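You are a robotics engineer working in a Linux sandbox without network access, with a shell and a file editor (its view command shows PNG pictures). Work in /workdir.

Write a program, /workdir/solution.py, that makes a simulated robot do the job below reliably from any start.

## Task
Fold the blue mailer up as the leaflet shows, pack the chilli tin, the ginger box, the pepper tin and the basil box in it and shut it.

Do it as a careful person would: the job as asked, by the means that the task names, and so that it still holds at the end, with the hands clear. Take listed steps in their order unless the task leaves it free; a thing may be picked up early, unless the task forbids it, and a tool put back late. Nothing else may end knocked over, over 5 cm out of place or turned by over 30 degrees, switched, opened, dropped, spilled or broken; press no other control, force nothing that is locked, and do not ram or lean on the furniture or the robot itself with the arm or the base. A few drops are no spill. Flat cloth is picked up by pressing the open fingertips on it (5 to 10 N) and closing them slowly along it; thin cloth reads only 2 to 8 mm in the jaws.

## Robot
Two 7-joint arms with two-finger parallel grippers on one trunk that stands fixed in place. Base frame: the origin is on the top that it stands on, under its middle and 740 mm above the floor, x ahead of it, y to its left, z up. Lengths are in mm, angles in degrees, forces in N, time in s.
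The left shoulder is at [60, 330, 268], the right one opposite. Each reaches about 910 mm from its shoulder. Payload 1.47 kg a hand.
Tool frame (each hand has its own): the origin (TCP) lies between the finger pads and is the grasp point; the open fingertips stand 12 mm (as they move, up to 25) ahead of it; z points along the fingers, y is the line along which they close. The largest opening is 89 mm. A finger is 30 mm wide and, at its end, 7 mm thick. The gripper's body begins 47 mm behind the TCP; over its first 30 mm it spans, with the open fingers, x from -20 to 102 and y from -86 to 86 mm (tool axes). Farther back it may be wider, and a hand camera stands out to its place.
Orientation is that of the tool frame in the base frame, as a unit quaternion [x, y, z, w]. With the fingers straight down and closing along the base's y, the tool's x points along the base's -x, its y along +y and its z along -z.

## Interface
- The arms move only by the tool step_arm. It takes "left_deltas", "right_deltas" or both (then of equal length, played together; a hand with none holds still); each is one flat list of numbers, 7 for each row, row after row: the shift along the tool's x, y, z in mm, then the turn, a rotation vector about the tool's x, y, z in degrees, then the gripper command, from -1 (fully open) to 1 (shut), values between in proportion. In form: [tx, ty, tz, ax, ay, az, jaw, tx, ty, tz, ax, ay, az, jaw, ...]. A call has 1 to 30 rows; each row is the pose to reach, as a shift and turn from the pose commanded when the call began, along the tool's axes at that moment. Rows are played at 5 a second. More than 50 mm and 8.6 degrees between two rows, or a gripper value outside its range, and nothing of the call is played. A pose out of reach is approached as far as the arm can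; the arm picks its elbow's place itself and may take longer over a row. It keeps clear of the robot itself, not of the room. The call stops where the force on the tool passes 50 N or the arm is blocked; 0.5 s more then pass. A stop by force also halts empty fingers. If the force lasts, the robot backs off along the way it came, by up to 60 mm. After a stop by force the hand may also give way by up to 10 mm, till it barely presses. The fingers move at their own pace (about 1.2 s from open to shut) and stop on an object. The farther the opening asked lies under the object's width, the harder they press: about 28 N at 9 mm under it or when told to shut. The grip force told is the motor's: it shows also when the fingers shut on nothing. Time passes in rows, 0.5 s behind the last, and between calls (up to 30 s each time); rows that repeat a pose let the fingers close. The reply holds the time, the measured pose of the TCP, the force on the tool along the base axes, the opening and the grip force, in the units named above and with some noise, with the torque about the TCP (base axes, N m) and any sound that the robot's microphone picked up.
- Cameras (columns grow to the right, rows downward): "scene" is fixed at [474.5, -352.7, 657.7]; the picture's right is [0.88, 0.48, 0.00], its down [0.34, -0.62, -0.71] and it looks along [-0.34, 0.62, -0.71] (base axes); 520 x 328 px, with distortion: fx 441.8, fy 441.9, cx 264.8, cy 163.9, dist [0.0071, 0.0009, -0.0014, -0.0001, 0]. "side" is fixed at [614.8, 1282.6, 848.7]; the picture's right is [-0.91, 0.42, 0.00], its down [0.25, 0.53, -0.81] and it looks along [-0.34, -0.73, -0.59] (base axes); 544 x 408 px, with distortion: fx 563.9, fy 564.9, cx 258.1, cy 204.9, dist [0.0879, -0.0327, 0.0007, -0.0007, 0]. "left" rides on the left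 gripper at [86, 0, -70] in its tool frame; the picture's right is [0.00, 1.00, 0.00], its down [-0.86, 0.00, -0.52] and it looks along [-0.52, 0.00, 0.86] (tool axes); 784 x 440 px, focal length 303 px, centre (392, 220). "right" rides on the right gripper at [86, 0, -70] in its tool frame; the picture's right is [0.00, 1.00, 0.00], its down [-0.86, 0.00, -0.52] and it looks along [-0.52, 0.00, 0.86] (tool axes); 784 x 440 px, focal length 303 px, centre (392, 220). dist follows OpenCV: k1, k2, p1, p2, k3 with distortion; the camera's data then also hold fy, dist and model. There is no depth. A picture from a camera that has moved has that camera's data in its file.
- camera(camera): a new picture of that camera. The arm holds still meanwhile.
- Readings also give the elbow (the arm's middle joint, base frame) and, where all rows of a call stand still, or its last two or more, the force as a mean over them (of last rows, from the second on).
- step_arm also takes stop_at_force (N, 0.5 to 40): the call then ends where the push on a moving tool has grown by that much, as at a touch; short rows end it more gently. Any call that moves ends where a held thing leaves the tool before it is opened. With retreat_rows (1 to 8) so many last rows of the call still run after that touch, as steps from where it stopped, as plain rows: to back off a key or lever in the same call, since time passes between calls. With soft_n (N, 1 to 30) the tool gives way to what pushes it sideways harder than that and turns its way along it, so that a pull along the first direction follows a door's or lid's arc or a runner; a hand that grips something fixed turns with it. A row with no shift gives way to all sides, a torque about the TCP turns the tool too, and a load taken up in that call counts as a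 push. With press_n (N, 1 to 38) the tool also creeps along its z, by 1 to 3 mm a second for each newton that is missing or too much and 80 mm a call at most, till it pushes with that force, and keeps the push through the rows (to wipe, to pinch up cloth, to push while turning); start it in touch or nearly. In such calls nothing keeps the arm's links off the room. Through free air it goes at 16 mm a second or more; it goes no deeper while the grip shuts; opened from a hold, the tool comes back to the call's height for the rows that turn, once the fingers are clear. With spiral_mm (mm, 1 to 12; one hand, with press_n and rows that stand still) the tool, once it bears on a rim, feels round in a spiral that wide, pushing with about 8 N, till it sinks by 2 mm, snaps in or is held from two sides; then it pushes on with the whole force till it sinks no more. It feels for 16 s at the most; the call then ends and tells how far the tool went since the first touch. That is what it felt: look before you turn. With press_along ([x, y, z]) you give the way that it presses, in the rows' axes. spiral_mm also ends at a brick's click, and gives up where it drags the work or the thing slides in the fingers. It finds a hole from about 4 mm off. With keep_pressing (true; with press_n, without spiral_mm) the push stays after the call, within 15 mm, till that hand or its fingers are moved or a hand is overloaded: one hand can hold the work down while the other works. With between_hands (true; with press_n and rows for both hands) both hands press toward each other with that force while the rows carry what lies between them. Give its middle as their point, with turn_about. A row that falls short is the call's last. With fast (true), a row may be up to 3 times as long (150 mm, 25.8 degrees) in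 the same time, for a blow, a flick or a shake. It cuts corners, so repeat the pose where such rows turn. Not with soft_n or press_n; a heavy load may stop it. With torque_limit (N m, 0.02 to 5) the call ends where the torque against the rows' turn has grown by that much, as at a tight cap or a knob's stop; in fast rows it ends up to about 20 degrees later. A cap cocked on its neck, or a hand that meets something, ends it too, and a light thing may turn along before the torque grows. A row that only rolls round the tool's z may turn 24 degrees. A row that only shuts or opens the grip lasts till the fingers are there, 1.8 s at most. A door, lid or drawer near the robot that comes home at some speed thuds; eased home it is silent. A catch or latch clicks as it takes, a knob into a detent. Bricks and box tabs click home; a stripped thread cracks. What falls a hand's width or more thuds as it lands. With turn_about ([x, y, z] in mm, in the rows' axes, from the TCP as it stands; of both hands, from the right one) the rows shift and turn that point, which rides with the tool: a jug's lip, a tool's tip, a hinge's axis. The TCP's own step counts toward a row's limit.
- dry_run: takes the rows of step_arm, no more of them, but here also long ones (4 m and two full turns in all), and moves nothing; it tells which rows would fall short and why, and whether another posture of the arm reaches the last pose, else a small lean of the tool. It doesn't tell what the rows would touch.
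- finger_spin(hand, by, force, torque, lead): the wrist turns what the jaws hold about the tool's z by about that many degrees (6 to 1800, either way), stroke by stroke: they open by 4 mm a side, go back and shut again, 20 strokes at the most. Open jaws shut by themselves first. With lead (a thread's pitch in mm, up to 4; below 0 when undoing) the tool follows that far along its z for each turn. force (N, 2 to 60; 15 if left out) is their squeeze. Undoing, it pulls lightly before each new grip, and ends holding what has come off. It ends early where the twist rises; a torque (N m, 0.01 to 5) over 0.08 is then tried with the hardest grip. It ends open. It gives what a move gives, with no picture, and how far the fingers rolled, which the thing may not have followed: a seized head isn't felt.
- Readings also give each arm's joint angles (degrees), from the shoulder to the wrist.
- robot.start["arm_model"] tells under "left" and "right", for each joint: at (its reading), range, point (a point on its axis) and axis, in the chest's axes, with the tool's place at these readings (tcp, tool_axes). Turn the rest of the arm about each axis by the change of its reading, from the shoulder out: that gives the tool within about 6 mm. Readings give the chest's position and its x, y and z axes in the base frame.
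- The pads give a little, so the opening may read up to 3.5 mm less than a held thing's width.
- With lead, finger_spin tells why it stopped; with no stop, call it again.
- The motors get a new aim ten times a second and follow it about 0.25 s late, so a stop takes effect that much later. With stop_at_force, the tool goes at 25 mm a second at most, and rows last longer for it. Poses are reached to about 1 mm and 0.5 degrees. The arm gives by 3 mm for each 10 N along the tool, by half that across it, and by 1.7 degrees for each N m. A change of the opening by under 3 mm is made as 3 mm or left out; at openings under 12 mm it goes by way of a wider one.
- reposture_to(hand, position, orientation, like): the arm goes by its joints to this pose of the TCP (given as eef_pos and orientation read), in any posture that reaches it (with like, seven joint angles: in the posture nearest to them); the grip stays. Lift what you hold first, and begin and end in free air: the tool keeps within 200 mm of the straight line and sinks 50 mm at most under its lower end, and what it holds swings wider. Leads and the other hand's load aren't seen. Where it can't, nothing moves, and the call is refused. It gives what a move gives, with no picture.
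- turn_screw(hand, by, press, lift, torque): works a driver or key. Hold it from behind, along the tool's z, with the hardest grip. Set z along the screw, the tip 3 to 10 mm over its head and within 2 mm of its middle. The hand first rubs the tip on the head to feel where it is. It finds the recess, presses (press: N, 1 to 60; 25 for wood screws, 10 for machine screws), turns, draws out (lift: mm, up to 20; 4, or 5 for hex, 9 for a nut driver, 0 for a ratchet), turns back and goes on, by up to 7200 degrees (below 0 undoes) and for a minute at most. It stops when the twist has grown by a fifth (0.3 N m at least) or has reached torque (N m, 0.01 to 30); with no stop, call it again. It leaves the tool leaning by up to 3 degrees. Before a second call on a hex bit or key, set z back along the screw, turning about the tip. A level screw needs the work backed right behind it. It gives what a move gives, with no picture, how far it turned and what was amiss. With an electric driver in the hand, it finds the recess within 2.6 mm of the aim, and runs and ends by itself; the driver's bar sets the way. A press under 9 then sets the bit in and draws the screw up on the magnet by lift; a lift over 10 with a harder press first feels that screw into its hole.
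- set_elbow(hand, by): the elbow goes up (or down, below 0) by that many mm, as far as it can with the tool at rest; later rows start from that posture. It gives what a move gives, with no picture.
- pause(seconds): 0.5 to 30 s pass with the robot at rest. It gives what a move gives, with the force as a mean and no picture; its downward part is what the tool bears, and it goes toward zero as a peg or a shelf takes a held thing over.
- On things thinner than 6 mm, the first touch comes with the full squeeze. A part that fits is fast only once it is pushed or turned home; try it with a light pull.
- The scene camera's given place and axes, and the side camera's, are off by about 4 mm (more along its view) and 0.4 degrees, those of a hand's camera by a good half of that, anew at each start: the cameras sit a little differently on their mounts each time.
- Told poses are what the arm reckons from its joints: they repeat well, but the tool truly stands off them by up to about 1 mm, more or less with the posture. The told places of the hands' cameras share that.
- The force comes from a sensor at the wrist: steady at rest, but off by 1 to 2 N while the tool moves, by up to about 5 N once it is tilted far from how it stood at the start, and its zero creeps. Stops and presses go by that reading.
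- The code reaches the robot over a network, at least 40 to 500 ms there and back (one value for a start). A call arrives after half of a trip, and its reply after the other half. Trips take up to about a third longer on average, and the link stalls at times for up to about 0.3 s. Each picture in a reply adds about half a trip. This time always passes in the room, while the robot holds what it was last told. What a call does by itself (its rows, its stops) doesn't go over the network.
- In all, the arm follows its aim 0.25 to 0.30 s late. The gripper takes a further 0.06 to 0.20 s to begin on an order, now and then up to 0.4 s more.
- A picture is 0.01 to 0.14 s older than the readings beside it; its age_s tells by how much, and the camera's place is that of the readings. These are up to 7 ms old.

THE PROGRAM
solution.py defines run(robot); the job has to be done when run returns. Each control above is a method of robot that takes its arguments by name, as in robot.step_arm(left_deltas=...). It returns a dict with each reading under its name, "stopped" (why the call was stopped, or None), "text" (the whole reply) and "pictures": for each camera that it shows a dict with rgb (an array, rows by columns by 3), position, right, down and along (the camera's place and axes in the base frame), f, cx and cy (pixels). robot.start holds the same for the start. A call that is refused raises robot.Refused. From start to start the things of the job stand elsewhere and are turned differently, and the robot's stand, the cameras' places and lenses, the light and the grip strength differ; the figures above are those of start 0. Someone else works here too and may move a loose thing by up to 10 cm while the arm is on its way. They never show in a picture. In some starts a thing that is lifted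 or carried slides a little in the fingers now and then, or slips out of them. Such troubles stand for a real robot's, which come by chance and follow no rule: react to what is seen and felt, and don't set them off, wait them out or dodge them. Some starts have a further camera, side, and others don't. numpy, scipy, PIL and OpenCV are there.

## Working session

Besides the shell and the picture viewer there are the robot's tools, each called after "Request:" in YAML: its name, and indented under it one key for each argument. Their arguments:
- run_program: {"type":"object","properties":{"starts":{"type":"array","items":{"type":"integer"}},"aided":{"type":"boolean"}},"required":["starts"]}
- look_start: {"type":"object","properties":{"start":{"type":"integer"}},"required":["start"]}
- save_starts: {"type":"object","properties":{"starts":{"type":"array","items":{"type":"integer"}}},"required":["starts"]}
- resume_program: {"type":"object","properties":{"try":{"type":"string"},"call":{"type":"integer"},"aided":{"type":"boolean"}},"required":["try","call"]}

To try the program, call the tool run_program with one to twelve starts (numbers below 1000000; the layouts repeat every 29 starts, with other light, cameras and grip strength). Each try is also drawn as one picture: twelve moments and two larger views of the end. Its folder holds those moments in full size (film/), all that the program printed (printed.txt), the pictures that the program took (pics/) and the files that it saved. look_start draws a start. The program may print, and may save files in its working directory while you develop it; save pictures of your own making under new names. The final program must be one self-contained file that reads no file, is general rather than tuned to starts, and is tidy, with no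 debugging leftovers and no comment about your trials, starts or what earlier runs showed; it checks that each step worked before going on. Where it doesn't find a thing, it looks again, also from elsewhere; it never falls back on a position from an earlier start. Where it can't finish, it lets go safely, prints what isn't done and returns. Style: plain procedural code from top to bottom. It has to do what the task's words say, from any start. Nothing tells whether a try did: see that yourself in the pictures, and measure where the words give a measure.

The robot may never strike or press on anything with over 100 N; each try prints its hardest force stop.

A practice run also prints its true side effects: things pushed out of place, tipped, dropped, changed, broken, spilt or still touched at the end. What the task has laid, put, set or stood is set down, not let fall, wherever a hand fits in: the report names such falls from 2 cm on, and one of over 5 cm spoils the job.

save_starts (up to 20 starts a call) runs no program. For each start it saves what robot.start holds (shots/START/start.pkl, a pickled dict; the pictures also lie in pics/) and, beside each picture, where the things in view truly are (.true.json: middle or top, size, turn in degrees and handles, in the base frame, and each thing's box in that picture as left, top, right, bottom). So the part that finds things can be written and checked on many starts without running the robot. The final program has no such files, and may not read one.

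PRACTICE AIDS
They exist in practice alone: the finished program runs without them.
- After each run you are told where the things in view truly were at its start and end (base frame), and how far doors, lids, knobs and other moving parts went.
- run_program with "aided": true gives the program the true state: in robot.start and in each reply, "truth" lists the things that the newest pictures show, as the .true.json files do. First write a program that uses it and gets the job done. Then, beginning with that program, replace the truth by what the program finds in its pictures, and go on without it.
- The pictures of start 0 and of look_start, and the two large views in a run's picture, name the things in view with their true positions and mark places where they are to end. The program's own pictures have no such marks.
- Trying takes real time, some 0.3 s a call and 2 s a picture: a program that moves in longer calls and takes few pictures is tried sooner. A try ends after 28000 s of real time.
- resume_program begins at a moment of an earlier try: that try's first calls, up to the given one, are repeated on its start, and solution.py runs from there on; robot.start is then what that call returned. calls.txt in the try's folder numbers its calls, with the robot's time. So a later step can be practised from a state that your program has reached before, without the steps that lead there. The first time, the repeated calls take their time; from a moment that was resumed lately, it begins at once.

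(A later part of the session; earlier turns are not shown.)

```bash
cd /workdir && wc -l dev/*.py build.py && cat build.py && cat dev/core.py
```

```text
     6 dev/c1.py
     8 dev/c2.py
    11 dev/c3.py
    69 dev/chk.py
   308 dev/core.py
    77 dev/dbg.py
    74 dev/dbg_old.py
    21 dev/dry.py
    19 dev/e1.py
    26 dev/e2.py
    15 dev/e3.py
    32 dev/e4.py
    52 dev/e5.py
    43 dev/e6.py
    60 dev/e7.py
    48 dev/e8.py
    30 dev/e9.py
    11 dev/g.py
    60 dev/h.py
    15 dev/k0.py
    10 dev/k1.py
     8 dev/k2.py
   121 dev/lib0.py
    40 dev/m1.py
    21 dev/m10.py
    16 dev/m11.py
    10 dev/m2.py
    44 dev/m3.py
     9 dev/m4.py
    48 dev/m5.py
    20 dev/m6.py
     4 dev/m7.py
     4 dev/m8.py
     6 dev/m9.py
    15 dev/mapview.py
    28 dev/mock.py
   328 dev/ops.py
   227 dev/ops_old.py
   321 dev/ops_v2.py
   142 dev/plan.py
    68 dev/room.py
   361 dev/steps.py
   183 dev/strokes.py
    12 dev/top.py
   233 dev/vis.py
    24 dev/viz.py
    11 build.py
  3299 total
"""build.py [help] [stop=K] [from=RUN:CALL]: writes the development solution.py"""
import sys,pickle,zlib,base64,glob
PARTS='core vis room strokes plan ops steps'.split()
def write(path,helped=False,stop=99,state=''):
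    open(path,'w').write(''.join(open(f'/workdir/dev/{p}.py').read() for p in PARTS)+f'\nHELP, STOP, STATE = {helped}, {stop}, {state!r}\n'+open('/workdir/dev/dbg.py').read())
if __name__=='__main__':
    a=dict((x.split('=')+[1])[:2] for x in sys.argv[1:]); state=''
    if 'from' in a:
        r,n=a['from'].split(':'); D=pickle.load(open(f'runs/{r}/dbg.pkl','rb')); n,step,att,st,k=[x for x in D['notes'] if x[0]==int(n)][0]
        state=base64.b64encode(zlib.compress(pickle.dumps((n,k,dict(st,**D['map']))))).decode(); print('resume at',step,k)
    write('solution.py','help' in a,int(a.get('stop',99)),state)
"""Fold the blue mailer, pack the four spices in it and shut it."""
import heapq

import cv2
import numpy as np
from scipy.ndimage import distance_transform_edt
from scipy.sparse import coo_matrix
from scipy.sparse.csgraph import dijkstra
from scipy.spatial.transform import Rotation

HANDS = ('left', 'right')
OTHER = {'left': 'right', 'right': 'left'}
UP = np.array([0.0, 0.0, 1.0])
OPEN = 88.8
S = {}


class Failed(Exception):
    """A step that could not be done."""


def require(condition, trouble):
    if not condition:
        raise Failed(trouble)


# ---------------------------------------------------------------- geometry

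def unit(v):
    v = np.asarray(v, float)
    return v / np.maximum(np.linalg.norm(v, axis=-1, keepdims=True), 1e-9)


def sin(degrees):
    return np.sin(np.radians(degrees))


def cos(degrees):
    return np.cos(np.radians(degrees))


def heading(v):
    return np.degrees(np.arctan2(v[..., 1], v[..., 0]))


def wrap(degrees):
    return (degrees + 180) % 360 - 180


def turn(axis, degrees):
    return cv2.Rodrigues(unit(axis) * np.radians(degrees))[0]


def steps(first, last, most):
    return np.linspace(first, last, int(np.ceil(abs(last - first) / most)) + 1)


def to_world(place, points):
    """Points in the mailer's frame, given its place (x, y, yaw), in the base frame."""
    return np.asarray(points, float) @ turn(UP, place[2]).T + [place[0], place[1], 0]


def to_mailer(place, points):
    return (np.asarray(points, float) - [place[0], place[1], 0]) @ turn(UP, place[2])


def points_at(places, points):
    """Points of the mailer's frame in the base frame, for each of many places."""
    c, s = cos(places[:, 2:3]), sin(places[:, 2:3])
    return np.dstack([places[:, :1] + c * points[:, 0] - s * points[:, 1], places[:, 1:2] + s * points[:, 0] + c * points[:, 1],
                      0 * c + points[:, 2]])


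def placed(place, pose):
    return to_world(place, pose[0]), turn(UP, place[2]) @ pose[1], pose[2]


def tip_length(jaw):
    """How far the fingertips stand ahead of the TCP."""
    return np.interp(jaw, [0, 10, 20, 35, 50, 65, 78, OPEN], [25.0, 25.8, 26.2, 25.3, 23.8, 21.1, 16.9, 13.1])


def fingers(tip, camera, jaw=0.0, lean=(0, 0)):
    """The pose (TCP, axes, opening) with the fingertips at tip, pointing down.

    camera is the heading of the hand's camera; lean tilts the wrist by that many degrees along x and y.
    """
    axes = turn([-lean[1], lean[0], 0], np.hypot(*lean)) @ turn(UP, camera) @ np.diag([1.0, -1.0, -1.0])
    return np.asarray(tip, float) - tip_length(jaw) * axes[:, 2], axes, jaw


def touching(point, toward, camera, lean=(0, 0)):
    """The pose whose shut fingers reach point with the narrow side that faces toward."""
    tcp, axes, jaw = fingers(point, camera, 0.0, lean)
    return tcp - 15 * np.sign(axes[:, 0] @ toward) * axes[:, 0], axes, jaw


def shifted(pose, by, jaw=None):
    return pose[0] + by, pose[1], pose[2] if jaw is None else jaw


def distance(pose, other):
    """How far two poses are apart, a degree counting as about three quarters of a millimetre."""
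    return np.linalg.norm(pose[0] - other[0]) + 30 * np.linalg.norm(pose[1] - other[1])


def at_height(pose, z):
    return shifted(pose, UP * (z - pose[0][2]))


# ---------------------------------------------------------------- the blank
# The mailer's frame: origin in the middle of its floor, u to its right, v toward the lid.
# Each panel: its parent, a point of its crease, the way it extends, and its outline when flat.

PANELS = {
    'floor': (None, (0, 0), (0, 1), [(-103.2, -61.5), (103.2, -61.5), (103.2, 61.5), (-103.2, 61.5)]),
    'front': ('floor', (0, -61.5), (0, -1), [(-100, -61.5), (-100, -124), (-10.5, -124), (-7.4, -116.6), (0, -113.5),
                                             (7.4, -116.6), (10.5, -124), (100, -124), (100, -61.5)]),
    'back': ('floor', (0, 61.5), (0, 1), [(100, 61.5), (100, 124.4), (-100, 124.4), (-100, 61.5)]),
    'lid': ('back', (0, 124.4), (0, 1), [(92, 124.4), (92, 244), (-92, 244), (-92, 124.4)]),
    'flap': ('lid', (0, 244), (0, 1), [(87, 244), (87, 282), (81, 295), (68, 300.5), (-68, 300.5), (-81, 295),
                                       (-87, 282), (-87, 244)]),
}
SIDES = {1: 'right', -1: 'left'}
EAR = [(100, 65), (153, 65), (156.5, 68), (156.5, 106.5), (132, 120), (100, 122)]
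WING = [(92, 128), (100, 128), (110, 134), (124, 147), (136, 163), (145.5, 177), (145.5, 218), (92, 237)]
for _s, _side in SIDES.items():
    for _name, _parent, _outline in (
            ('front ear', 'front', [(u, -v) for u, v in EAR[::-1]]),
            ('back ear', 'back', EAR),
            ('wing', 'lid', WING),
            ('outer', 'floor', [(103.2, -62.5), (166.4, -62.5), (166.4, 62.5), (103.2, 62.5)]),
            ('top', _side + ' outer', [(166.4, -59), (173.1, -59), (173.1, 59), (166.4, 59)]),
            ('inner', _side + ' top', [(173.1, -58.5), (234, -55.5), (234, 55.5), (173.1, 58.5)])):
        PANELS[_side + ' ' + _name] = (_parent, (_s * _outline[0][0], 0), (_s, 0), [(_s * u, v) for u, v in _outline][::_s])


def grid_on(outline):
    """Points some 25 mm apart that cover a flat panel."""
    low, high = np.min(outline, 0), np.max(outline, 0)
    return np.array([(u, v, 1.5) for u in steps(low[0], high[0], 25) for v in steps(low[1], high[1], 25)
                     if cv2.pointPolygonTest(np.float32(outline), (u, v), True) > -8])


GRIDS = {name: grid_on(panel[3]) for name, panel in PANELS.items()}


def panel_frames(angles):
    """For each panel the turn and shift that carry its flat points to their folded places."""
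    frames = {None: (np.eye(3), np.zeros(3))}
    for name, (parent, crease, way, _) in PANELS.items():
        fold = turn([way[1], -way[0], 0], angles.get(name, 0.0))
        pivot = np.array([crease[0], crease[1], 1.5])
        axes, shift = frames[parent]
        frames[name] = axes @ fold, shift + axes @ (pivot - fold @ pivot)
    return frames


def on_panel(angles, name, u, v, z=1.5):
    axes, shift = panel_frames(angles)[name]
    return axes @ [u, v, z] + shift


# ---------------------------------------------------------------- the arms

UPPER_ARM, FOREARM, FOREARM_KINK, WRIST_BEHIND, WRIST_ASIDE = 297.7, 351.2, 12.75, 246.7, 76.0
# Balls (x, y, z, radius) that cover the hand, in its tool frame, and the stand's pole, in the base frame.
HAND_BALLS = np.array([[0, 7, 8, 17], [0, -7, 8, 17], [0, 30, -42, 23], [0, -30, -42, 23], [2, 21, -72, 34],
                       [2, -21, -72, 34], [0, 15, -115, 39], [0, -15, -115, 39], [-38, 0, -100, 26], [94, 0, -80, 25],
                       [60, 0, -108, 18], [0, 0, -165, 50], [0, 0, -215, 48], [0, 0, -255, 50]], float)
JAW_SHARE = np.r_[0.5, -0.5, 0.4, -0.4, np.zeros(10)]
POLE_BALLS = np.array([[0, 0, 20, 55], [35, 0, 90, 45], [-30, 0, 100, 55], [-90, 0, 90, 45], [-40, 0, 190, 40],
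                       [-55, 0, 260, 40], [-70, 0, 330, 40], [-85, 0, 400, 40], [-100, 0, 470, 40], [-115, 0, 540, 40]], float)


def posture(hand, tcp, axes):
    """Elbow, wrist, joint angles and spare reach for tool poses (arrays), with the elbow straight up."""
    shoulder, z = S['shoulder'][hand], axes[..., 2]
    aside = unit((shoulder - tcp + WRIST_BEHIND * z) * [1, 1, 0])
    for _ in range(8):
        wrist = tcp - WRIST_BEHIND * z + WRIST_ASIDE * aside
        line = wrist - shoulder
        span, out = np.linalg.norm(line, axis=-1), unit(line * [1, 1, 0])
        d = np.clip(span, 60, UPPER_ARM + FOREARM - 0.1)
        slope = np.degrees(np.arcsin(line[..., 2] / span))
        rise = slope + np.degrees(np.arccos((d * d + UPPER_ARM ** 2 - FOREARM ** 2) / (2 * d * UPPER_ARM)))
        dip = slope - np.degrees(np.arccos((d * d + FOREARM ** 2 - UPPER_ARM ** 2) / (2 * d * FOREARM))) - FOREARM_KINK
        forearm = out * cos(dip)[..., None] + UP * sin(dip)[..., None]
        toward = forearm + 0.5 * out
        aside = unit(0.4 * aside + unit(z * np.sum(toward * z, -1, keepdims=True) - toward))
    elbow = shoulder + UPPER_ARM * (out * cos(rise)[..., None] + UP * sin(rise)[..., None])
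    plane, pitch_axis = np.cross(UP, out), np.cross(z, aside)
    twist = np.degrees(np.arctan2(np.sum(np.cross(plane, pitch_axis) * forearm, -1), np.sum(plane * pitch_axis, -1)))
    roll = np.degrees(np.arctan2(np.sum(aside * axes[..., 1], -1), -np.sum(aside * axes[..., 0], -1)))
    pitch = np.degrees(np.arctan2(-np.sum(forearm * aside, -1), np.sum(forearm * z, -1)))
    way = -1 if hand == 'left' else 1
    joints = np.stack([way * heading(out), 79.85 - rise, 0 * rise, 10.15 + rise - dip, way * twist,
                       pitch, way * roll], -1)
    return elbow, wrist, joints, UPPER_ARM + FOREARM - span


def gap(balls, others):
    """The least distance between two sets of balls."""
    a, b = balls[..., :, None, :], others[..., None, :, :]
    return (np.sqrt(sum((a[..., k] - b[..., k]) ** 2 for k in range(3))) - a[..., 3] - b[..., 3]).min((-1, -2))


def stacked(poses):
    return tuple(np.array([pose[k] for pose in poses], float) for k in range(3))


def arm_room(hand, tcp, axes, jaw):
    """For poses (arrays) in the base frame: balls that cover hand and forearm, the room (mm) left to the arm, and its roll."""
    elbow, wrist, joints, reach = posture(hand, tcp, axes)
    local = HAND_BALLS[:, :3] + np.multiply.outer(jaw, JAW_SHARE)[..., None] * [0, 1, 0]
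    forearm = wrist[..., None, :] + (elbow - wrist)[..., None, :] * np.array([0, 0.22, 0.45, 0.7, 1.0])[:, None]
    centres = np.concatenate([local @ axes.swapaxes(-1, -2) + tcp[..., None, :], forearm], -2)
    balls = np.float32(np.concatenate([centres, 0 * centres[..., :1] + np.r_[HAND_BALLS[:, 3], [68] * 5][:, None]], -1))
    j1, j2, _, j4, j5, j6, j7 = np.moveaxis(joints, -1, 0)
    room = np.min([reach - 15, 160 - abs(j1), 3 * (j2 + 38), 3 * (178 - j4), 135 - abs(j5), 2 * (j6 + 15), 2 * (150 - j6), 175 - abs(j7),
                   gap(balls[..., :-3, :], S['stand'][hand]), (mapped('clear', balls) - balls[..., 3]).min(-1),
                   mapped('table', tcp) + 10 * np.maximum(tcp[..., 2] - 29, 0)], 0)
    return balls, room, j7


# ---------------------------------------------------------------- moving

def begin(robot):
    S.clear()
    S.update(robot=robot, reply=robot.start, aim={}, hold=dict.fromkeys(HANDS), angles=dict.fromkeys(PANELS, 0.0), shoulder={},
             spices={}, packed=[],             clear=np.full((1, 1, 1), 999.0), table=np.full((1, 1, 1), 999.0),
             mounts={name: np.zeros(6) for name in robot.start['pictures']}, casts=dict.fromkeys(robot.start['pictures'], 0.0))
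    for hand in HANDS:
        S['shoulder'][hand] = np.add(robot.start['chest position'], robot.start['arm_model'][hand]['point'][0])
        S['aim'][hand] = measured(hand)
    S['stand'] = {hand: np.vstack([POLE_BALLS] + [[p[0], p[1], z, 105 if own == OTHER.get(hand) and z > 200 else 68]
                                                  for own, p in S['shoulder'].items() for z in (20, 80, 140, 210, 280)])
                  for hand in HANDS + (None,)}


def measured(hand):
    reply = S['reply']
    return (np.array(reply[hand + '_eef_pos'], float), Rotation.from_quat(reply[hand + '_orientation']).as_matrix(),
            reply[hand + '_opening'])


def force(hand):
    return np.array(S['reply'][hand + '_contact_force'], float)


def resync(hand):
    """In free air, take the measured pose for the commanded one where the two have come apart."""
    (tcp, axes, jaw), (true_tcp, true_axes, _) = S['aim'][hand], measured(hand)
    if np.linalg.norm(true_tcp - tcp) > 1.4:
        tcp = true_tcp
    if np.degrees(Rotation.from_matrix(axes.T @ true_axes).magnitude()) > 0.7:
        axes = true_axes
    S['aim'][hand] = tcp, axes, jaw


def between(a, b, mm, degrees):
    """Poses from a (left out) to b in even steps."""
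    spin = Rotation.from_matrix(a[1].T @ b[1]).as_rotvec()
    count = max(1, int(np.ceil(max(np.linalg.norm(b[0] - a[0]) / mm, np.degrees(np.linalg.norm(spin)) / degrees))))
    return [(a[0] + (b[0] - a[0]) * k / count, a[1] @ cv2.Rodrigues(spin * k / count)[0], b[2]) for k in range(1, count + 1)]


def move(hand, poses, mm=45, degrees=8, **options):
    """Move a hand through poses of the base frame. Returns why it was stopped, or None."""
    path = []
    for pose in poses:
        path += between(path[-1] if path else S['aim'][hand], pose, mm, degrees)
    while path:
        played, path = [S['aim'][hand]] + path[:30], path[30:]
        tcp, axes, _ = played[0]
        rows = [np.r_[axes.T @ (p - tcp), np.degrees(Rotation.from_matrix(axes.T @ r).as_rotvec()), np.clip(1 - 2 * jaw / OPEN, -1, 1)]
                for p, r, jaw in played[1:]]
        S['reply'] = S['robot'].step_arm(**{hand + '_deltas': np.ravel(rows).tolist()}, **options)
        stopped, S['aim'][hand] = S['reply']['stopped'], played[-1]
        if stopped:
            line = [(row, pose) for row in range(1, len(played)) for pose in between(played[row - 1], played[row], 0.3, 0.5)]
            row, nearest = min(line, key=lambda entry: distance(entry[1], measured(hand)))
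            S['aim'][hand] = nearest if "row's line" in stopped else measured(hand)[:2] + nearest[2:]
            brushed = 'held thing' in stopped and not S['hold'][hand]
            return move(hand, played[row:] + path, mm, degrees, **options) if brushed else stopped
    return None


def polar(hand, pose):
    """A pose as radius, bearing and height about the shoulder, lean, and roll from straight outward."""
    line, axes = pose[0] - S['shoulder'][hand], pose[1]
    lean = unit(np.cross(-UP, axes[:, 2])) * np.arccos(np.clip(-axes[2, 2], -1, 1))
    roll = wrap(heading(cv2.Rodrigues(-lean)[0] @ axes[:, 0]) - heading(line))
    return np.array([np.hypot(line[0], line[1]), heading(line), line[2], lean[0], lean[1], roll])


def from_polar(hand, q, jaw):
    axes = cv2.Rodrigues(np.array([q[3], q[4], 0.0]))[0] @ turn(UP, q[1] + q[5]) @ np.diag([1.0, -1.0, -1.0])
    return S['shoulder'][hand] + turn(UP, q[1]) @ [q[0], 0, q[2]], axes, jaw


def arc(hand, start, end, mm):
    """Poses round the shoulder from start to end, which keep the wrist within its roll range."""
    a, b = polar(hand, start), polar(hand, end)
    change = abs(b - a)
    length = np.linalg.norm([change[0], np.radians(change[1]) * max(a[0], b[0]), change[2]])
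    count = int(max(length / mm, (abs(b[1] + b[5] - a[1] - a[5]) + np.degrees(change[3] + change[4])) / 18)) + 1
    return [from_polar(hand, a + (b - a) * k / count, end[2]) for k in range(1, count + 1)]
```

```bash
cd /workdir && cat dev/vis.py
```

```text
# ---------------------------------------------------------------- pictures

BLUE, WARM, WOOD = 0.25, -0.25, -0.58


def prepared(name, shot):
    """A picture made ready for measuring. Its tone is high on blue card and low on wood and cut edges."""
    rgb, f, centre = np.ascontiguousarray(shot['rgb']), shot['f'], np.array([shot['cx'], shot['cy']]) - 0.5
    if shot.get('dist') is not None:
        lens, plain = (np.array([[f, 0, centre[0]], [0, fy, centre[1]], [0, 0, 1]]) for fy in (shot['fy'], f))
        rgb = cv2.undistort(rgb, lens, np.array(shot['dist'], float), None, plain)
    rgb = cv2.GaussianBlur(np.float32(rgb), (0, 0), 0.6) + 3
    arms = [arm_room(hand, *measured(hand))[0] for hand in HANDS]
    balls = np.vstack([(arm[:8] if hand == name else arm) + [0, 0, 0, 4] for hand, arm in zip(HANDS, arms)] + [S['stand'][None]])
    return dict(name=name, rgb=rgb, tone=np.log(rgb[..., 2] / rgb[..., 0]), f=f, centre=centre, balls=balls,
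                eye=np.array(shot['position'], float), axes=np.array([shot['right'], shot['down'], shot['along']], float))


def pictures(names):
    return [prepared(name, S['robot'].camera(camera=name)['pictures'][name]) for name in names if name in S['mounts']]


def project(view, points, mount=None):
    """Where points of the base frame lie in a picture, allowing for the shift and turn of the camera on its mount."""
    mount = S['mounts'][view['name']] if mount is None else mount
    local = (points - view['eye']) @ (cv2.Rodrigues(np.radians(mount[3:]))[0] @ view['axes']).T - mount[:3]
    return np.where(local[..., 2:] > 20, view['f'] * local[..., :2] / np.maximum(local[..., 2:], 20) + view['centre'], -999.0)


def sample(image, pixels):
    """An image's values at an array of pixels (rows by columns by 2); NaN outside it."""
    return cv2.remap(image, np.float32(pixels), None, cv2.INTER_LINEAR, borderValue=(np.nan,) * 3)


def tone_at(view, pixels):
    return sample(view['tone'], pixels) - S['casts'][view['name']]


def behind_robot(view, points):
    rays, centres = points - view['eye'], view['balls'][:, :3] - view['eye']
    length = np.linalg.norm(rays, axis=-1, keepdims=True)
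    ahead = rays / length @ centres.T
    nearest = np.clip(ahead, 0, length)
    return (np.sum(centres ** 2, 1) - 2 * nearest * ahead + nearest ** 2 < view['balls'][:, 3] ** 2).any(-1)


# ---------------------------------------------------------------- finding the mailer

def blank_edges():
    """Points along the panels' outlines: their panel's number, place, outward way and whether the card is cut there."""
    found = []
    for k, (name, (parent, _, _, outline)) in enumerate(PANELS.items()):
        joined = [np.float32(panel[3]) for other, panel in PANELS.items() if other == parent or panel[0] == name]
        for a, b in zip(np.array(outline), np.roll(outline, -1, 0)):
            out, count = unit([b[1] - a[1], a[0] - b[0]]), int(np.linalg.norm(b - a) / 6)
            for point in np.linspace(a, b, count + 2)[1:-1]:
                cut = all(cv2.pointPolygonTest(other, tuple(point + out), False) < 0 for other in joined)
                found.append([k, *point, 1.5, *out, 0, cut])
    found = np.array(found)
    return found[:, 0].astype(int), found[:, 1:4], found[:, 4:7], found[:, 7] > 0


EDGE_PANEL, EDGE_POINT, EDGE_OUT, EDGE_CUT = blank_edges()
PANEL_AT = np.full((640, 640), -1, np.int8)
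for _k, _panel in enumerate(PANELS.values()):
    cv2.fillPoly(PANEL_AT, [np.int32(np.round(_panel[3])) + 320], _k)


def world_frames(place, angles):
    """The axes and shifts (arrays) that carry each flat panel to its place in the base frame."""
    frames = panel_frames(angles)
    return turn(UP, place[2]) @ np.array([frames[name][0] for name in PANELS]), to_world(place, [frames[name][1] for name in PANELS])


def carried(frames, panels, points):
    return np.einsum('nij,nj->ni', frames[0][panels], points) + frames[1][panels]


def card_along(eye, frames, points):
    """How far behind each point (before it, below 0) the line of sight through it first meets card."""
    axes, shifts = frames
    start, rays = np.einsum('pij,pi->pj', axes, eye - shifts)[:, None], unit(points - eye) @ axes
    far = (1.5 - start[..., 2]) / np.where(abs(rays[..., 2]) < 1e-6, 1e-6, rays[..., 2])
    cell = np.clip(np.round(start + far[..., None] * rays) + 320, 0, 639).astype(int)
    hit = (PANEL_AT[cell[..., 1], cell[..., 0]] == np.arange(len(axes))[:, None]) & (far > 0)
    return np.where(hit, far, 9999).min(0) - np.linalg.norm(points - eye, axis=1)


def edges_in(view, frames):
    """The edge points where a picture should pass from blue to brown: their numbers, flat places, pixels and outward ways."""
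    axes = frames[0][EDGE_PANEL]
    sight = unit(np.einsum('nij,ni->nj', axes, view['eye'] - carried(frames, EDGE_PANEL, EDGE_POINT)))
    facing, side = sight[:, 2:], np.sum(sight * EDGE_OUT, 1, keepdims=True)
    face = np.sign(facing) * UP
    outward = unit(EDGE_OUT * abs(facing) - face * side)
    flat = EDGE_POINT + 1.5 * np.where(EDGE_CUT[:, None], face, outward)
    points, beside, beyond, inside, rim = (carried(frames, EDGE_PANEL, flat + by) for by in (
        0, np.cross(EDGE_OUT, UP), 4.5 * outward, -4 * outward, EDGE_OUT - 3 * face))
    pixels = project(view, points)
    normals = unit(project(view, beside) - pixels) @ [[0, 1], [-1, 0]]
    normals *= np.sign(np.sum(normals * (project(view, beyond) - pixels), 1, keepdims=True))
    depth = card_along(view['eye'], frames, np.vstack([points, beyond, inside, rim])).reshape(4, -1)
    strip = EDGE_CUT & (depth[3] > 0) & (3 * side[:, 0] * view['f'] > 2 * np.linalg.norm(points - view['eye'], axis=1))
    within = ((pixels > 4) & (pixels < np.array(view['tone'].shape[::-1]) - 5)).all(1)
    shown = within & (depth[0] > -1) & (depth[2] < 999) & ((depth[1] > 999) | strip) & ~behind_robot(view, points)
    shown &= EDGE_CUT | (abs(facing[:, 0]) > 0.15)
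    return np.flatnonzero(shown), flat[shown], pixels[shown], normals[shown]


def edge_offsets(view, pixels, normals, reach):
    """How many pixels outward of each given one the nearest end of blue lies; NaN where there is none."""
    if not len(pixels):
        return np.zeros(0)
    ts = np.arange(-reach - 3, reach + 4.0)
    line, along = pixels[:, None] + ts[:, None] * normals[:, None], (normals @ [[0, 1], [-1, 0]])[:, None]
    rgb = sum(sample(view['rgb'], line + k * along) for k in (-3, -1.5, 0, 1.5, 3)) / 5
    tone = np.log(rgb[..., 2] / rgb[..., 0]) - S['casts'][view['name']]
    windows = np.lib.stride_tricks.sliding_window_view(tone, 6, 1)
    blue, brown = windows[..., :3].max(-1), windows[..., 3:].min(-1)
    level = (blue + brown) / 2
    ends = (blue > BLUE) & (brown < 0.05) & (blue - brown > 0.4) & (windows[..., 2] >= level) & (windows[..., 3] < level)
    offsets = np.where(ends, ts[2:-3] + (windows[..., 2] - level) / np.maximum(windows[..., 2] - windows[..., 3], 1e-6), 999)
    nearest = offsets[np.arange(len(pixels)), abs(offsets).argmin(1)]
    return np.where(nearest < 999, nearest, np.nan)


def fit(views, place, angles, slack, reaches=(16, 10, 6, 4, 3), calibrate=()):
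    """Fit the mailer's place, and the angles named in slack (degrees of leeway), to the edges in some pictures.

    The mounts of the cameras in calibrate are fitted as well. Returns place, angles and the place's uncertainty in mm.
    """
    def unpack(x):
        mounts = dict(zip(calibrate, x[3 + len(slack):].reshape(-1, 6)))
        return x[:3], dict(angles, **dict(zip(slack, x[3:]))), mounts

    def pixels_at(x, found):
        where, folds, mounts = unpack(x)
        frames = world_frames(where, folds)
        return np.concatenate([np.sum(project(view, carried(frames, EDGE_PANEL[ks], flat), mounts.get(view['name'])) * normals, 1)
                               for view, (ks, flat, _, normals) in zip(views, found)])

    x = np.r_[place, [angles.get(name, 0.0) for name in slack], np.ravel([S['mounts'][name] for name in calibrate])]
    prior = np.r_[x[:3 + len(slack)], np.zeros(6 * len(calibrate))]
    stiffness = np.r_[30, 30, 15, list(slack.values()), [2, 2, 3, 0.22, 0.22, 0.22] * len(calibrate)] ** -2.0
    for reach in reaches:
        where, folds, mounts = unpack(x)
        S['mounts'].update(mounts)
        found = [edges_in(view, world_frames(where, folds)) for view in views]
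        offsets = np.concatenate([edge_offsets(view, edges[2], edges[3], reach) for view, edges in zip(views, found)])
        now = pixels_at(x, found)
        slopes = np.stack([(pixels_at(x + 0.05 * way, found) - now) / 0.05 for way in np.eye(len(x))], 1)
        slopes, offsets, step = slopes[np.isfinite(offsets)], offsets[np.isfinite(offsets)], 0 * x
        for scale in (reach, reach / 2, reach / 4, reach / 4):
            weights = 0.1 / (1 + ((offsets - slopes @ step) / scale) ** 2)
            normal = slopes.T * weights @ slopes + np.diag(stiffness)
            step = np.linalg.solve(normal, slopes.T * weights @ offsets + stiffness * (prior - x))
        x = x + step
    where, folds, mounts = unpack(x)
    S['mounts'].update(mounts)
    return where, folds, np.sqrt(np.diag(np.linalg.inv(normal))[:3] @ [1, 1, 4])


def agreement(views, place, angles, panels=PANELS):
    """How many of some panels' edge points the pictures should show, and how many of them they do."""
    frames, wanted = world_frames(place, angles), np.isin(list(PANELS), list(panels))[EDGE_PANEL]
    offsets = []
    for view in views:
        ks, _, pixels, normals = edges_in(view, frames)
        offsets += list(edge_offsets(view, pixels[wanted[ks]], normals[wanted[ks]], 3))
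    return len(offsets), np.sum(np.abs(offsets) < 2.5)


def blueness(view, points):
    """1 where a picture shows blue at a point, -1 where it shows wood and about 0 where it can't tell."""
    tone = tone_at(view, project(view, points))
    return np.where(np.isnan(tone), 0, np.where(tone > BLUE, 1, np.where(tone < WARM, -1, -0.15)))


def mailer_points(angles, panels=PANELS):
    frames = panel_frames(angles)
    return np.vstack([GRIDS[name] @ frames[name][0].T + frames[name][1] for name in panels])


def climb(scores, places, sizes):
    """Of some places the best, after the better ones have been improved by ever smaller random steps."""
    random = np.random.default_rng(0)
    for count, size in zip((120, 120, 60, 30, 10, 5, 3), sizes):
        places = places[np.argsort(-np.hstack([scores(places[k:k + 4000]) for k in range(0, len(places), 4000)]))[:count]]
        tries = places[:, None] + random.normal(0, 1, (len(places), 16, len(size))) * size * (np.arange(16) > 0)[:, None]
        places = tries[np.arange(len(places)), scores(tries.reshape(-1, len(size))).reshape(-1, 16).argmax(1)]
    return places[scores(places).argmax()]


def search(views, middle, spread):
    """The place, within spread of middle, where the mailer as it is folded now covers most blue and least wood."""
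    points = mailer_points(S['angles'])[::2]
    return climb(lambda places: sum(blueness(view, points_at(places, points)).mean(1) for view in views),
                 middle + np.random.default_rng(0).uniform(-1, 1, (6000, 3)) * spread, np.outer((30, 20, 12, 7, 4, 2), (1, 1, 0.4)))


# ---------------------------------------------------------------- finding the spices
# Each spice: its length, and how much darker its top is than the label on it, in the logarithms of red, green and blue.

SPICES = {'chilli tin': (70, (0.1, 0.95, 0.95)), 'ginger box': (75, (0.03, 0.18, 0.9)),
          'pepper tin': (70, (1.1, 1.1, 1.0)), 'basil box': (75, (1.0, 0.45, 0.85))}
CLEARLY = 0.33


def label_scores(views, name, places):
    """For each picture, how well a spice's label and the colour round it fit at some places (x, y, yaw, height of the top)."""
    length, hue = SPICES[name][0], np.eye(3, dtype=np.float32) - 0.22
    colour = np.float32(SPICES[name][1]) @ hue
    edges = [((u * length, s * 12.7, 0), (0, s, 0)) for s in SIDES for u in (-0.3, 0, 0.3)]
    edges += [((s * 0.41 * length, v, 0), (s * 0.6, 0, 0)) for s in SIDES for v in (-7, 7)]
    points = points_at(places, np.array([np.add(point, np.multiply(out, by)) for point, out in edges for by in (-5, -3, -1.3, 1.5, 4, 7)]))
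    points[..., 2], scores = places[:, 3:], []
    for view in views:
        label, border = np.log(sample(view['rgb'], project(view, points))).reshape(-1, len(edges), 2, 3, 3).mean(3).transpose(2, 0, 1, 3)
        step = (label - border) @ hue / (colour @ colour)
        match = np.tanh(2 * (step @ colour - 1.2 * np.linalg.norm(np.cross(step, colour), axis=-1))).clip(-0.15)
        tint = np.ptp(label.mean(1) - np.multiply([0, 0.4, 1], S['casts'][view['name']] - 0.2), axis=-1)
        scores.append(np.nan_to_num((match.mean(1) + match.min(1)) / 2 - np.maximum(tint - 0.2, 0)).clip(-0.05))
    return np.array(scores)


def find_spice(views, name, spots, top):
    """The place of a spice that lies near one of some spots, and how clearly the best picture shows it there."""
    places = np.array([[x, y, yaw, top] for x, y in spots for yaw in range(0, 180, 20)])
    place = climb(lambda places: label_scores(views, name, places).sum(0) - ((places[:, 3] - top) / 25) ** 2, places,
                  np.outer((4, 3, 2, 1.3, 0.8, 0.5, 0.3), (1, 1, 2, 0.4)))
    return place, label_scores(views, name, place[None]).max()
```

```bash
cd /workdir && cat dev/room.py dev/strokes.py
```

```text
# ---------------------------------------------------------------- the table and what stands on it

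CELL, CORNER = 10.0, np.array([-400.0, -1000.0, 0.0])
CELLS = np.dstack(np.mgrid[0:140, 0:200, 0:1][..., 0]) * CELL + CORNER
LEVELS = np.arange(0, 400, CELL)


def smoothness(view):
    """How far a picture looks like smooth wood (1) or rough floor (-1)."""
    light = np.log(view['rgb'].sum(-1))
    grain = np.sqrt(cv2.blur((cv2.GaussianBlur(light, (0, 0), 1) - cv2.GaussianBlur(light, (0, 0), 3)) ** 2, (9, 9)).clip(0))
    return np.clip((0.021 - grain) / 0.006, -1, 1)


def set_casts(views):
    """Take each camera's colour cast from the table round the mailer."""
    near = np.linalg.norm(CELLS - to_world(S['place'], [0, 90, 0]), axis=-1) < 450
    for name in S['casts']:
        tones = np.hstack([sample(cv2.blur(view['tone'], (5, 5)), project(view, CELLS))[
            near & (sample(smoothness(view), project(view, CELLS)) > 0) & ~behind_robot(view, CELLS)] for view in views if view['name'] == name])
        if np.sum(tones < WARM) > 200:
            S['casts'][name] = np.clip(np.percentile(tones[tones < WARM], 25) - WOOD, -0.2, 0.2)


def table_depth(wood):
    """How far each cell lies inside the rectangle that holds most wood and least floor."""
    best = -np.inf, None
    for yaw in range(90):
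        along = (CELLS @ turn(UP, yaw))[..., :2] / CELL
        bins, low, high = np.round(along).astype(int) + 150, np.array([0, 0]), np.array([299, 299])
        for k in (0, 1, 0, 1):
            within = (bins[..., 1 - k] >= low[1 - k]) & (bins[..., 1 - k] <= high[1 - k])
            sums = np.cumsum(np.bincount(bins[..., k][within], wood[within] - 0.02, 300))
            high[k] = np.argmax(sums - np.minimum.accumulate(sums))
            low[k] = np.argmin(sums[:high[k] + 1])
        if sums[high[1]] - sums[low[1]] > best[0]:
            best = sums[high[1]] - sums[low[1]], CELL * np.minimum(along + 149.5 - low, high - 149.5 - along).min(-1)
    return best[1]


def map_room(views):
    """Map the table top, and the distance to whatever hides table and floor in all the hands' pictures."""
    free, wood = np.zeros(LEVELS.shape + CELLS.shape[:2], bool), np.zeros(CELLS.shape[:2])
    for view in views:
        rgb = cv2.blur(view['rgb'], (3, 3))
        tone, green = np.log(rgb[..., 2] / rgb[..., 0]), np.log(rgb[..., 1] / rgb[..., 0])
        bare = np.float32((tone - S['casts'][view['name']] < WOOD + 0.16) & (abs(green - 0.42 * tone) < 0.13))
        bare = cv2.morphologyEx(bare, cv2.MORPH_OPEN, np.ones((9, 9)))
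        free |= [sample(bare, project(view, CELLS + z * UP)) > 0.5 for z in LEVELS]
        smooth = sample(cv2.erode(bare, np.ones((7, 7))) * smoothness(view), project(view, CELLS))
        wood += np.nan_to_num(smooth) * (500 / np.linalg.norm(CELLS - view['eye'], axis=-1)) ** 2
    flat = np.clip(np.round(to_mailer(S['place'], CELLS)).astype(int) + 320, 0, 639)
    blank = cv2.dilate(np.uint8(PANEL_AT[flat[..., 1], flat[..., 0]] >= 0), np.ones((3, 3))) > 0
    S['table'] = table_depth(np.where(blank, 1, np.clip(wood, -1, 1)))[..., None]
    heights = CELL * np.cumprod(~free & ~blank, 0).sum(0)
    for foot in (S['shoulder']['left'], S['shoulder']['right'], POLE_BALLS[0]):
        heights[np.linalg.norm(CELLS[..., :2] - foot[:2], axis=-1) < 100] = 0
    heights = cv2.morphologyEx(cv2.morphologyEx(heights, cv2.MORPH_CLOSE, np.ones((5, 5))), cv2.MORPH_OPEN, np.ones((5, 5)))
    S['clear'] = CELL * (distance_transform_edt(heights[..., None] <= np.arange(0, 600, CELL)) - 1)
    S['wood'], S['heights'] = wood, heights  # DEV


def mapped(name, points):
    """At points of the base frame: the distance to the nearest thing ('clear') or to the table's edge ('table')."""
    cells = np.clip(np.round((points[..., :3] - CORNER) / CELL).astype(int), 0, np.array(S[name].shape) - 1)
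    return S[name][cells[..., 0], cells[..., 1], cells[..., 2]]


# ---------------------------------------------------------------- strokes and holds, in the mailer's frame

def floor_holds(us, vs, cameras=(0, 90, 180, 270)):
    return [fingers([u, v, 3], camera) for u in us for v in vs for camera in cameras]


def front_grips(us=(-72, -40, 40, 72)):
    return [fingers([u, -61.5, 36 if S['packed'] else 14], camera) for u in us for camera in (0, 180)]


def spread(grip, jaw):
    """A grip on the front wall, opened outward: the inner finger stays near the wall's foot."""
    return shifted(grip, [0, min(0, 8 - jaw / 2), tip_length(jaw) - tip_length(0)], jaw)


def raising(crease, way, length, camera, angles, below=18):
    """Poses in which the fingers' narrow side carries the free edge of a panel round its crease."""
    way, poses = np.array([way[0], way[1], 0.0]), []
    for angle, radius in np.broadcast(angles, length):
        along, out = way * cos(angle) + UP * sin(angle), way * sin(angle) - UP * cos(angle)
        point = np.array([crease[0], crease[1], 1.5]) + 1.5 * out + radius * along - below * (UP if angle < 90 else along)
        poses.append(touching([point[0], point[1], max(point[2], 1)], -way, camera))
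    return poses


def front_lift():
    angles = np.r_[0, steps(18, 112, 6)]
    strokes = [raising((u, -61.5), (0, -1), np.interp(angles, [0, 18, 78], [62.5, 58.5, 62.5]), camera, angles)
               for u in (-25, 25) for camera in (90, 270)]
    return [strokes], floor_holds((-45, 0, 45), (44,))


def back_crease(grips):
    strokes = [[shifted(grip, [0, 123 * (1 - cos(a)), 123 * sin(a)], 0.0) for a in steps(0, 72, 6)] for grip in grips]
    return [strokes], floor_holds((-80, -40, 0, 40, 80), (103,), (0, 90, 180))


def back_fold(last=147):
    strokes = [raising((u, 61.5), (0, 1), 239, camera, steps(22, last, 6), 30) for u in (-50, 0, 50) for camera in (90, 270)]
    return [strokes], floor_holds((214,), (0,), (0,)) + floor_holds((-214,), (0,), (180,))


def ear_strokes(s, end, last=156):
    """end is -1 for the front ear and 1 for the back one, where the hand leans out from under the lid."""
    strokes = []
    for camera in [90 - 90 * s] + ([270 + 45 * s, 270] if end < 0 else []):
        stroke, axes = [], turn(UP, camera)
        for angle in steps(0, last, 8):
            along, out = np.array([s * cos(angle), -end * sin(angle), 0]), np.array([s * sin(angle), end * cos(angle), 0])
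            lean = (s * np.interp(angle, [65, 115], [30, 0]), -np.interp(angle, [20, 90, 146], [0, 10, 18])) if end > 0 else (0, 0)
            corner = axes @ ([15, 12, 0] * np.tanh((4 * out + along * (angle < 20)) @ axes))
            stroke.append(fingers([s * 100, end * 62.5 + 1, 22] + 41 * along + 1.5 * out + corner, camera, 0.0, lean))
        lead = [[s * 35, 32, 0], [0, 25, 0]] if end > 0 else [[0, -14, 0]]
        strokes.append([shifted(stroke[0], by) for by in lead] + stroke)
    return strokes


def strip_strokes(s):
    """The shut fingers raise the side strip and lay its end over."""
    strokes = []
    for camera in (0, 180):
        stroke = []
        for angle in np.r_[0, steps(6, 96, 5)]:
            stroke += raising((s * 103.2, -10), (s, 0), np.interp(angle, [0, 6, 30, 70], [130.8, 127, 120, 122]), camera, [angle],
                              np.interp(angle, [25, 70], [11, 22]))
        strokes.append(stroke + [fingers([s * (115 - 44 * sin(a)), -10, 70 + 38 * cos(a)], camera) for a in steps(24, 84, 12)])
    return strokes


def roll_strokes(s):
    """The inner finger rolls the raised strip in over the ears, the outer one keeps the outer wall upright."""
    tips = [(u, u + 48, z) for u, z in ((190, 88), (150, 90), (110, 98), (90, 98), (76, 90), (69, 76), (68, 62), (63, 56),
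                                        (58, 52), (58, 46))] + [(62, 106, 41), (66, 106, 37), (71, 106, 33), (76, 106, 30)]
    return [[fingers([s * (inner + outer) / 2, -14, z], 270, outer - inner) for inner, outer, z in tips]]


def brace_strokes(s):
    """The rear fingertip draws a back ear down, and so the back wall up, till the front fingertip is on the front ear."""
    points = [[s * 102, 45 + radius * cos(angle + 40), 0.9 + radius * sin(angle + 40)]
              for angle, radius in ((70, 80), (70, 71), (70, 68), (71, 66.5), (75, 66.5), (80, 66.5), (85, 66.5), (88, 66.5))]
    return [[fingers(point, camera, 20, (0, -2)) for point in points] for camera in (0, 180)]


def flap_grips(us=(-64, 64)):
    return [fingers([u, 64, 193], camera) for u in us for camera in (0, 180)]


def wing_strokes(s, last=146):
    strokes = []
    for camera in (270 + 40 * s, 270 + 85 * s):
        stroke, axes = [], turn(UP, camera)
        for angle in steps(0, last, 8):
            along, out = np.array([s * cos(angle), -sin(angle), 0]), np.array([s * sin(angle), cos(angle), 0])
            lean = s * np.interp(angle, [60, 120], [16, 4]), -np.interp(angle, [20, 90, 140], [0, 10, 18])
            corner = axes @ ([15, 10, 0] * np.tanh((4 * out + along * (angle < 20)) @ axes))
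            stroke.append(fingers([s * 92, 63, 132] + 41 * along + 1.5 * out + corner, camera, 0.0, lean))
        strokes.append([shifted(stroke[0], by) for by in ([s * 20, 25, 0], [0, 18, 0])] + stroke)
    return strokes


def tipped(grip, angle):
    """A grip on the upright flap, tipped forward about its crease."""
    fold, crease = turn([1, 0, 0], angle), np.array([0, 64, 184.5])
    return crease + fold @ (grip[0] - crease), fold @ grip[1], grip[2]


def flap_strokes(angles, last=126):
    """The ends of the shut fingers lead the flap's edge down round its crease."""
    points = [on_panel(dict(angles, flap=angle), 'flap', 0, 300.5 - 15 * (angle > 90), 0) - [0, 15 * (angle > 90), 0]
              for angle in steps(angles['flap'], last, 6)]
    return [[fingers(point + [u, 0, 0], camera) for point in points] for u in (-15, 15) for camera in (90, 270)]


def rim_holds():
    """Shut fingertips on top of a side wall, clear of the lid."""
    return [fingers([s * 113, -22, 62], 90 - 90 * s, 0.0, (s * 14, 0)) for s in SIDES]


def astride(u, camera, lid, flap, lean=0, slack=0):
    """Open fingers astride the flap's crease: the front fingertip on the flap, the rear one on the lid."""
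    angles, across = dict(back=89, lid=lid, flap=flap), np.array([0, cos(lean), sin(lean)])
    front, normal = on_panel(angles, 'flap', u, 286, 0), panel_frames(angles)['lid'][0][:, 2]
    jaw = (on_panel(angles, 'lid', u, 200, 0) - front) @ normal / (across @ normal) + slack
    return fingers(front + across * jaw / 2, camera, jaw, (0, -lean))


def shut_strokes(angles, flap=107):
    """Astride the crease, the fingers fold the flap under and lead it in behind the front wall."""
    first = angles['back'] + angles['lid'] - 89
    states = [(first, angle, 0, 14) for angle in steps(angles['flap'] - 10, flap, 8)]
    states += [(lid, flap, max(0, lid - 46), np.interp(lid, [first, 10], [14, 0])) for lid in steps(first, 67, 4)]
    strokes = []
    for camera in (0, 180):
        stroke = [astride(0, camera, *state) for state in states]
        strokes.append(stroke + [fingers([0, -62 + stroke[-1][2] / 2, 70], camera, stroke[-1][2])])
    return strokes


SLOTS = {'chilli tin': (25, 31, 0), 'ginger box': (-36.5, 31, 5), 'pepper tin': (25, -25, 0), 'basil box': (-36.5, -25, 5)}


def spice_grip(length):
    """The grip across a spice's length, in a frame under its middle; the hand leans away from the lid."""
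    return fingers([0, -6, 11], 270, length, (0, -9))


def slot(u, v, tilt, length):
    """That grip at a place on the mailer's floor, tilted about the spice's right end to clear the left wall."""
    tcp, axes, jaw = spice_grip(length)
    tip, end = turn([0, 1, 0], tilt), np.array([length / 2, 0, 0])
    return tip @ (tcp - end) + end + [u, v, 3], tip @ axes, jaw


def nudge(v, us=(-30, -20, -12, -4, 4, 10, 13, 13, 4)):
    """The shut fingers push a tin along to the right wall."""
    return [fingers([u, v, 18], 270, 0.0, (0, -9)) for u in us]


def side_fold(s, strip):
    return [ear_strokes(s, 1), ear_strokes(s, -1)] + [strip_strokes(s)] * strip, front_grips((-72 * s, -40 * s))


def first_wall(s):
    return [[[grip] for grip in front_grips((72 * s, 40 * s))], roll_strokes(s)], [stroke[-1] for stroke in brace_strokes(-s)]


def second_wall(s):
    return [strip_strokes(s), roll_strokes(s)], front_grips((-72 * s, -40 * s))


def packing():
    return [[[slot(*SLOTS[name], SPICES[name][0]) for name in SPICES]]], []


def wing_fold(s):
    return [wing_strokes(s)], flap_grips((-64 * s,))


def closing():
    return [[[tipped(grip, angle) for angle in steps(0, 50, 6)] for grip in flap_grips((-64, 0, 64))],
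            flap_strokes(dict(back=89, flap=24)), shut_strokes(dict(back=89, lid=0, flap=69))], rim_holds()
```

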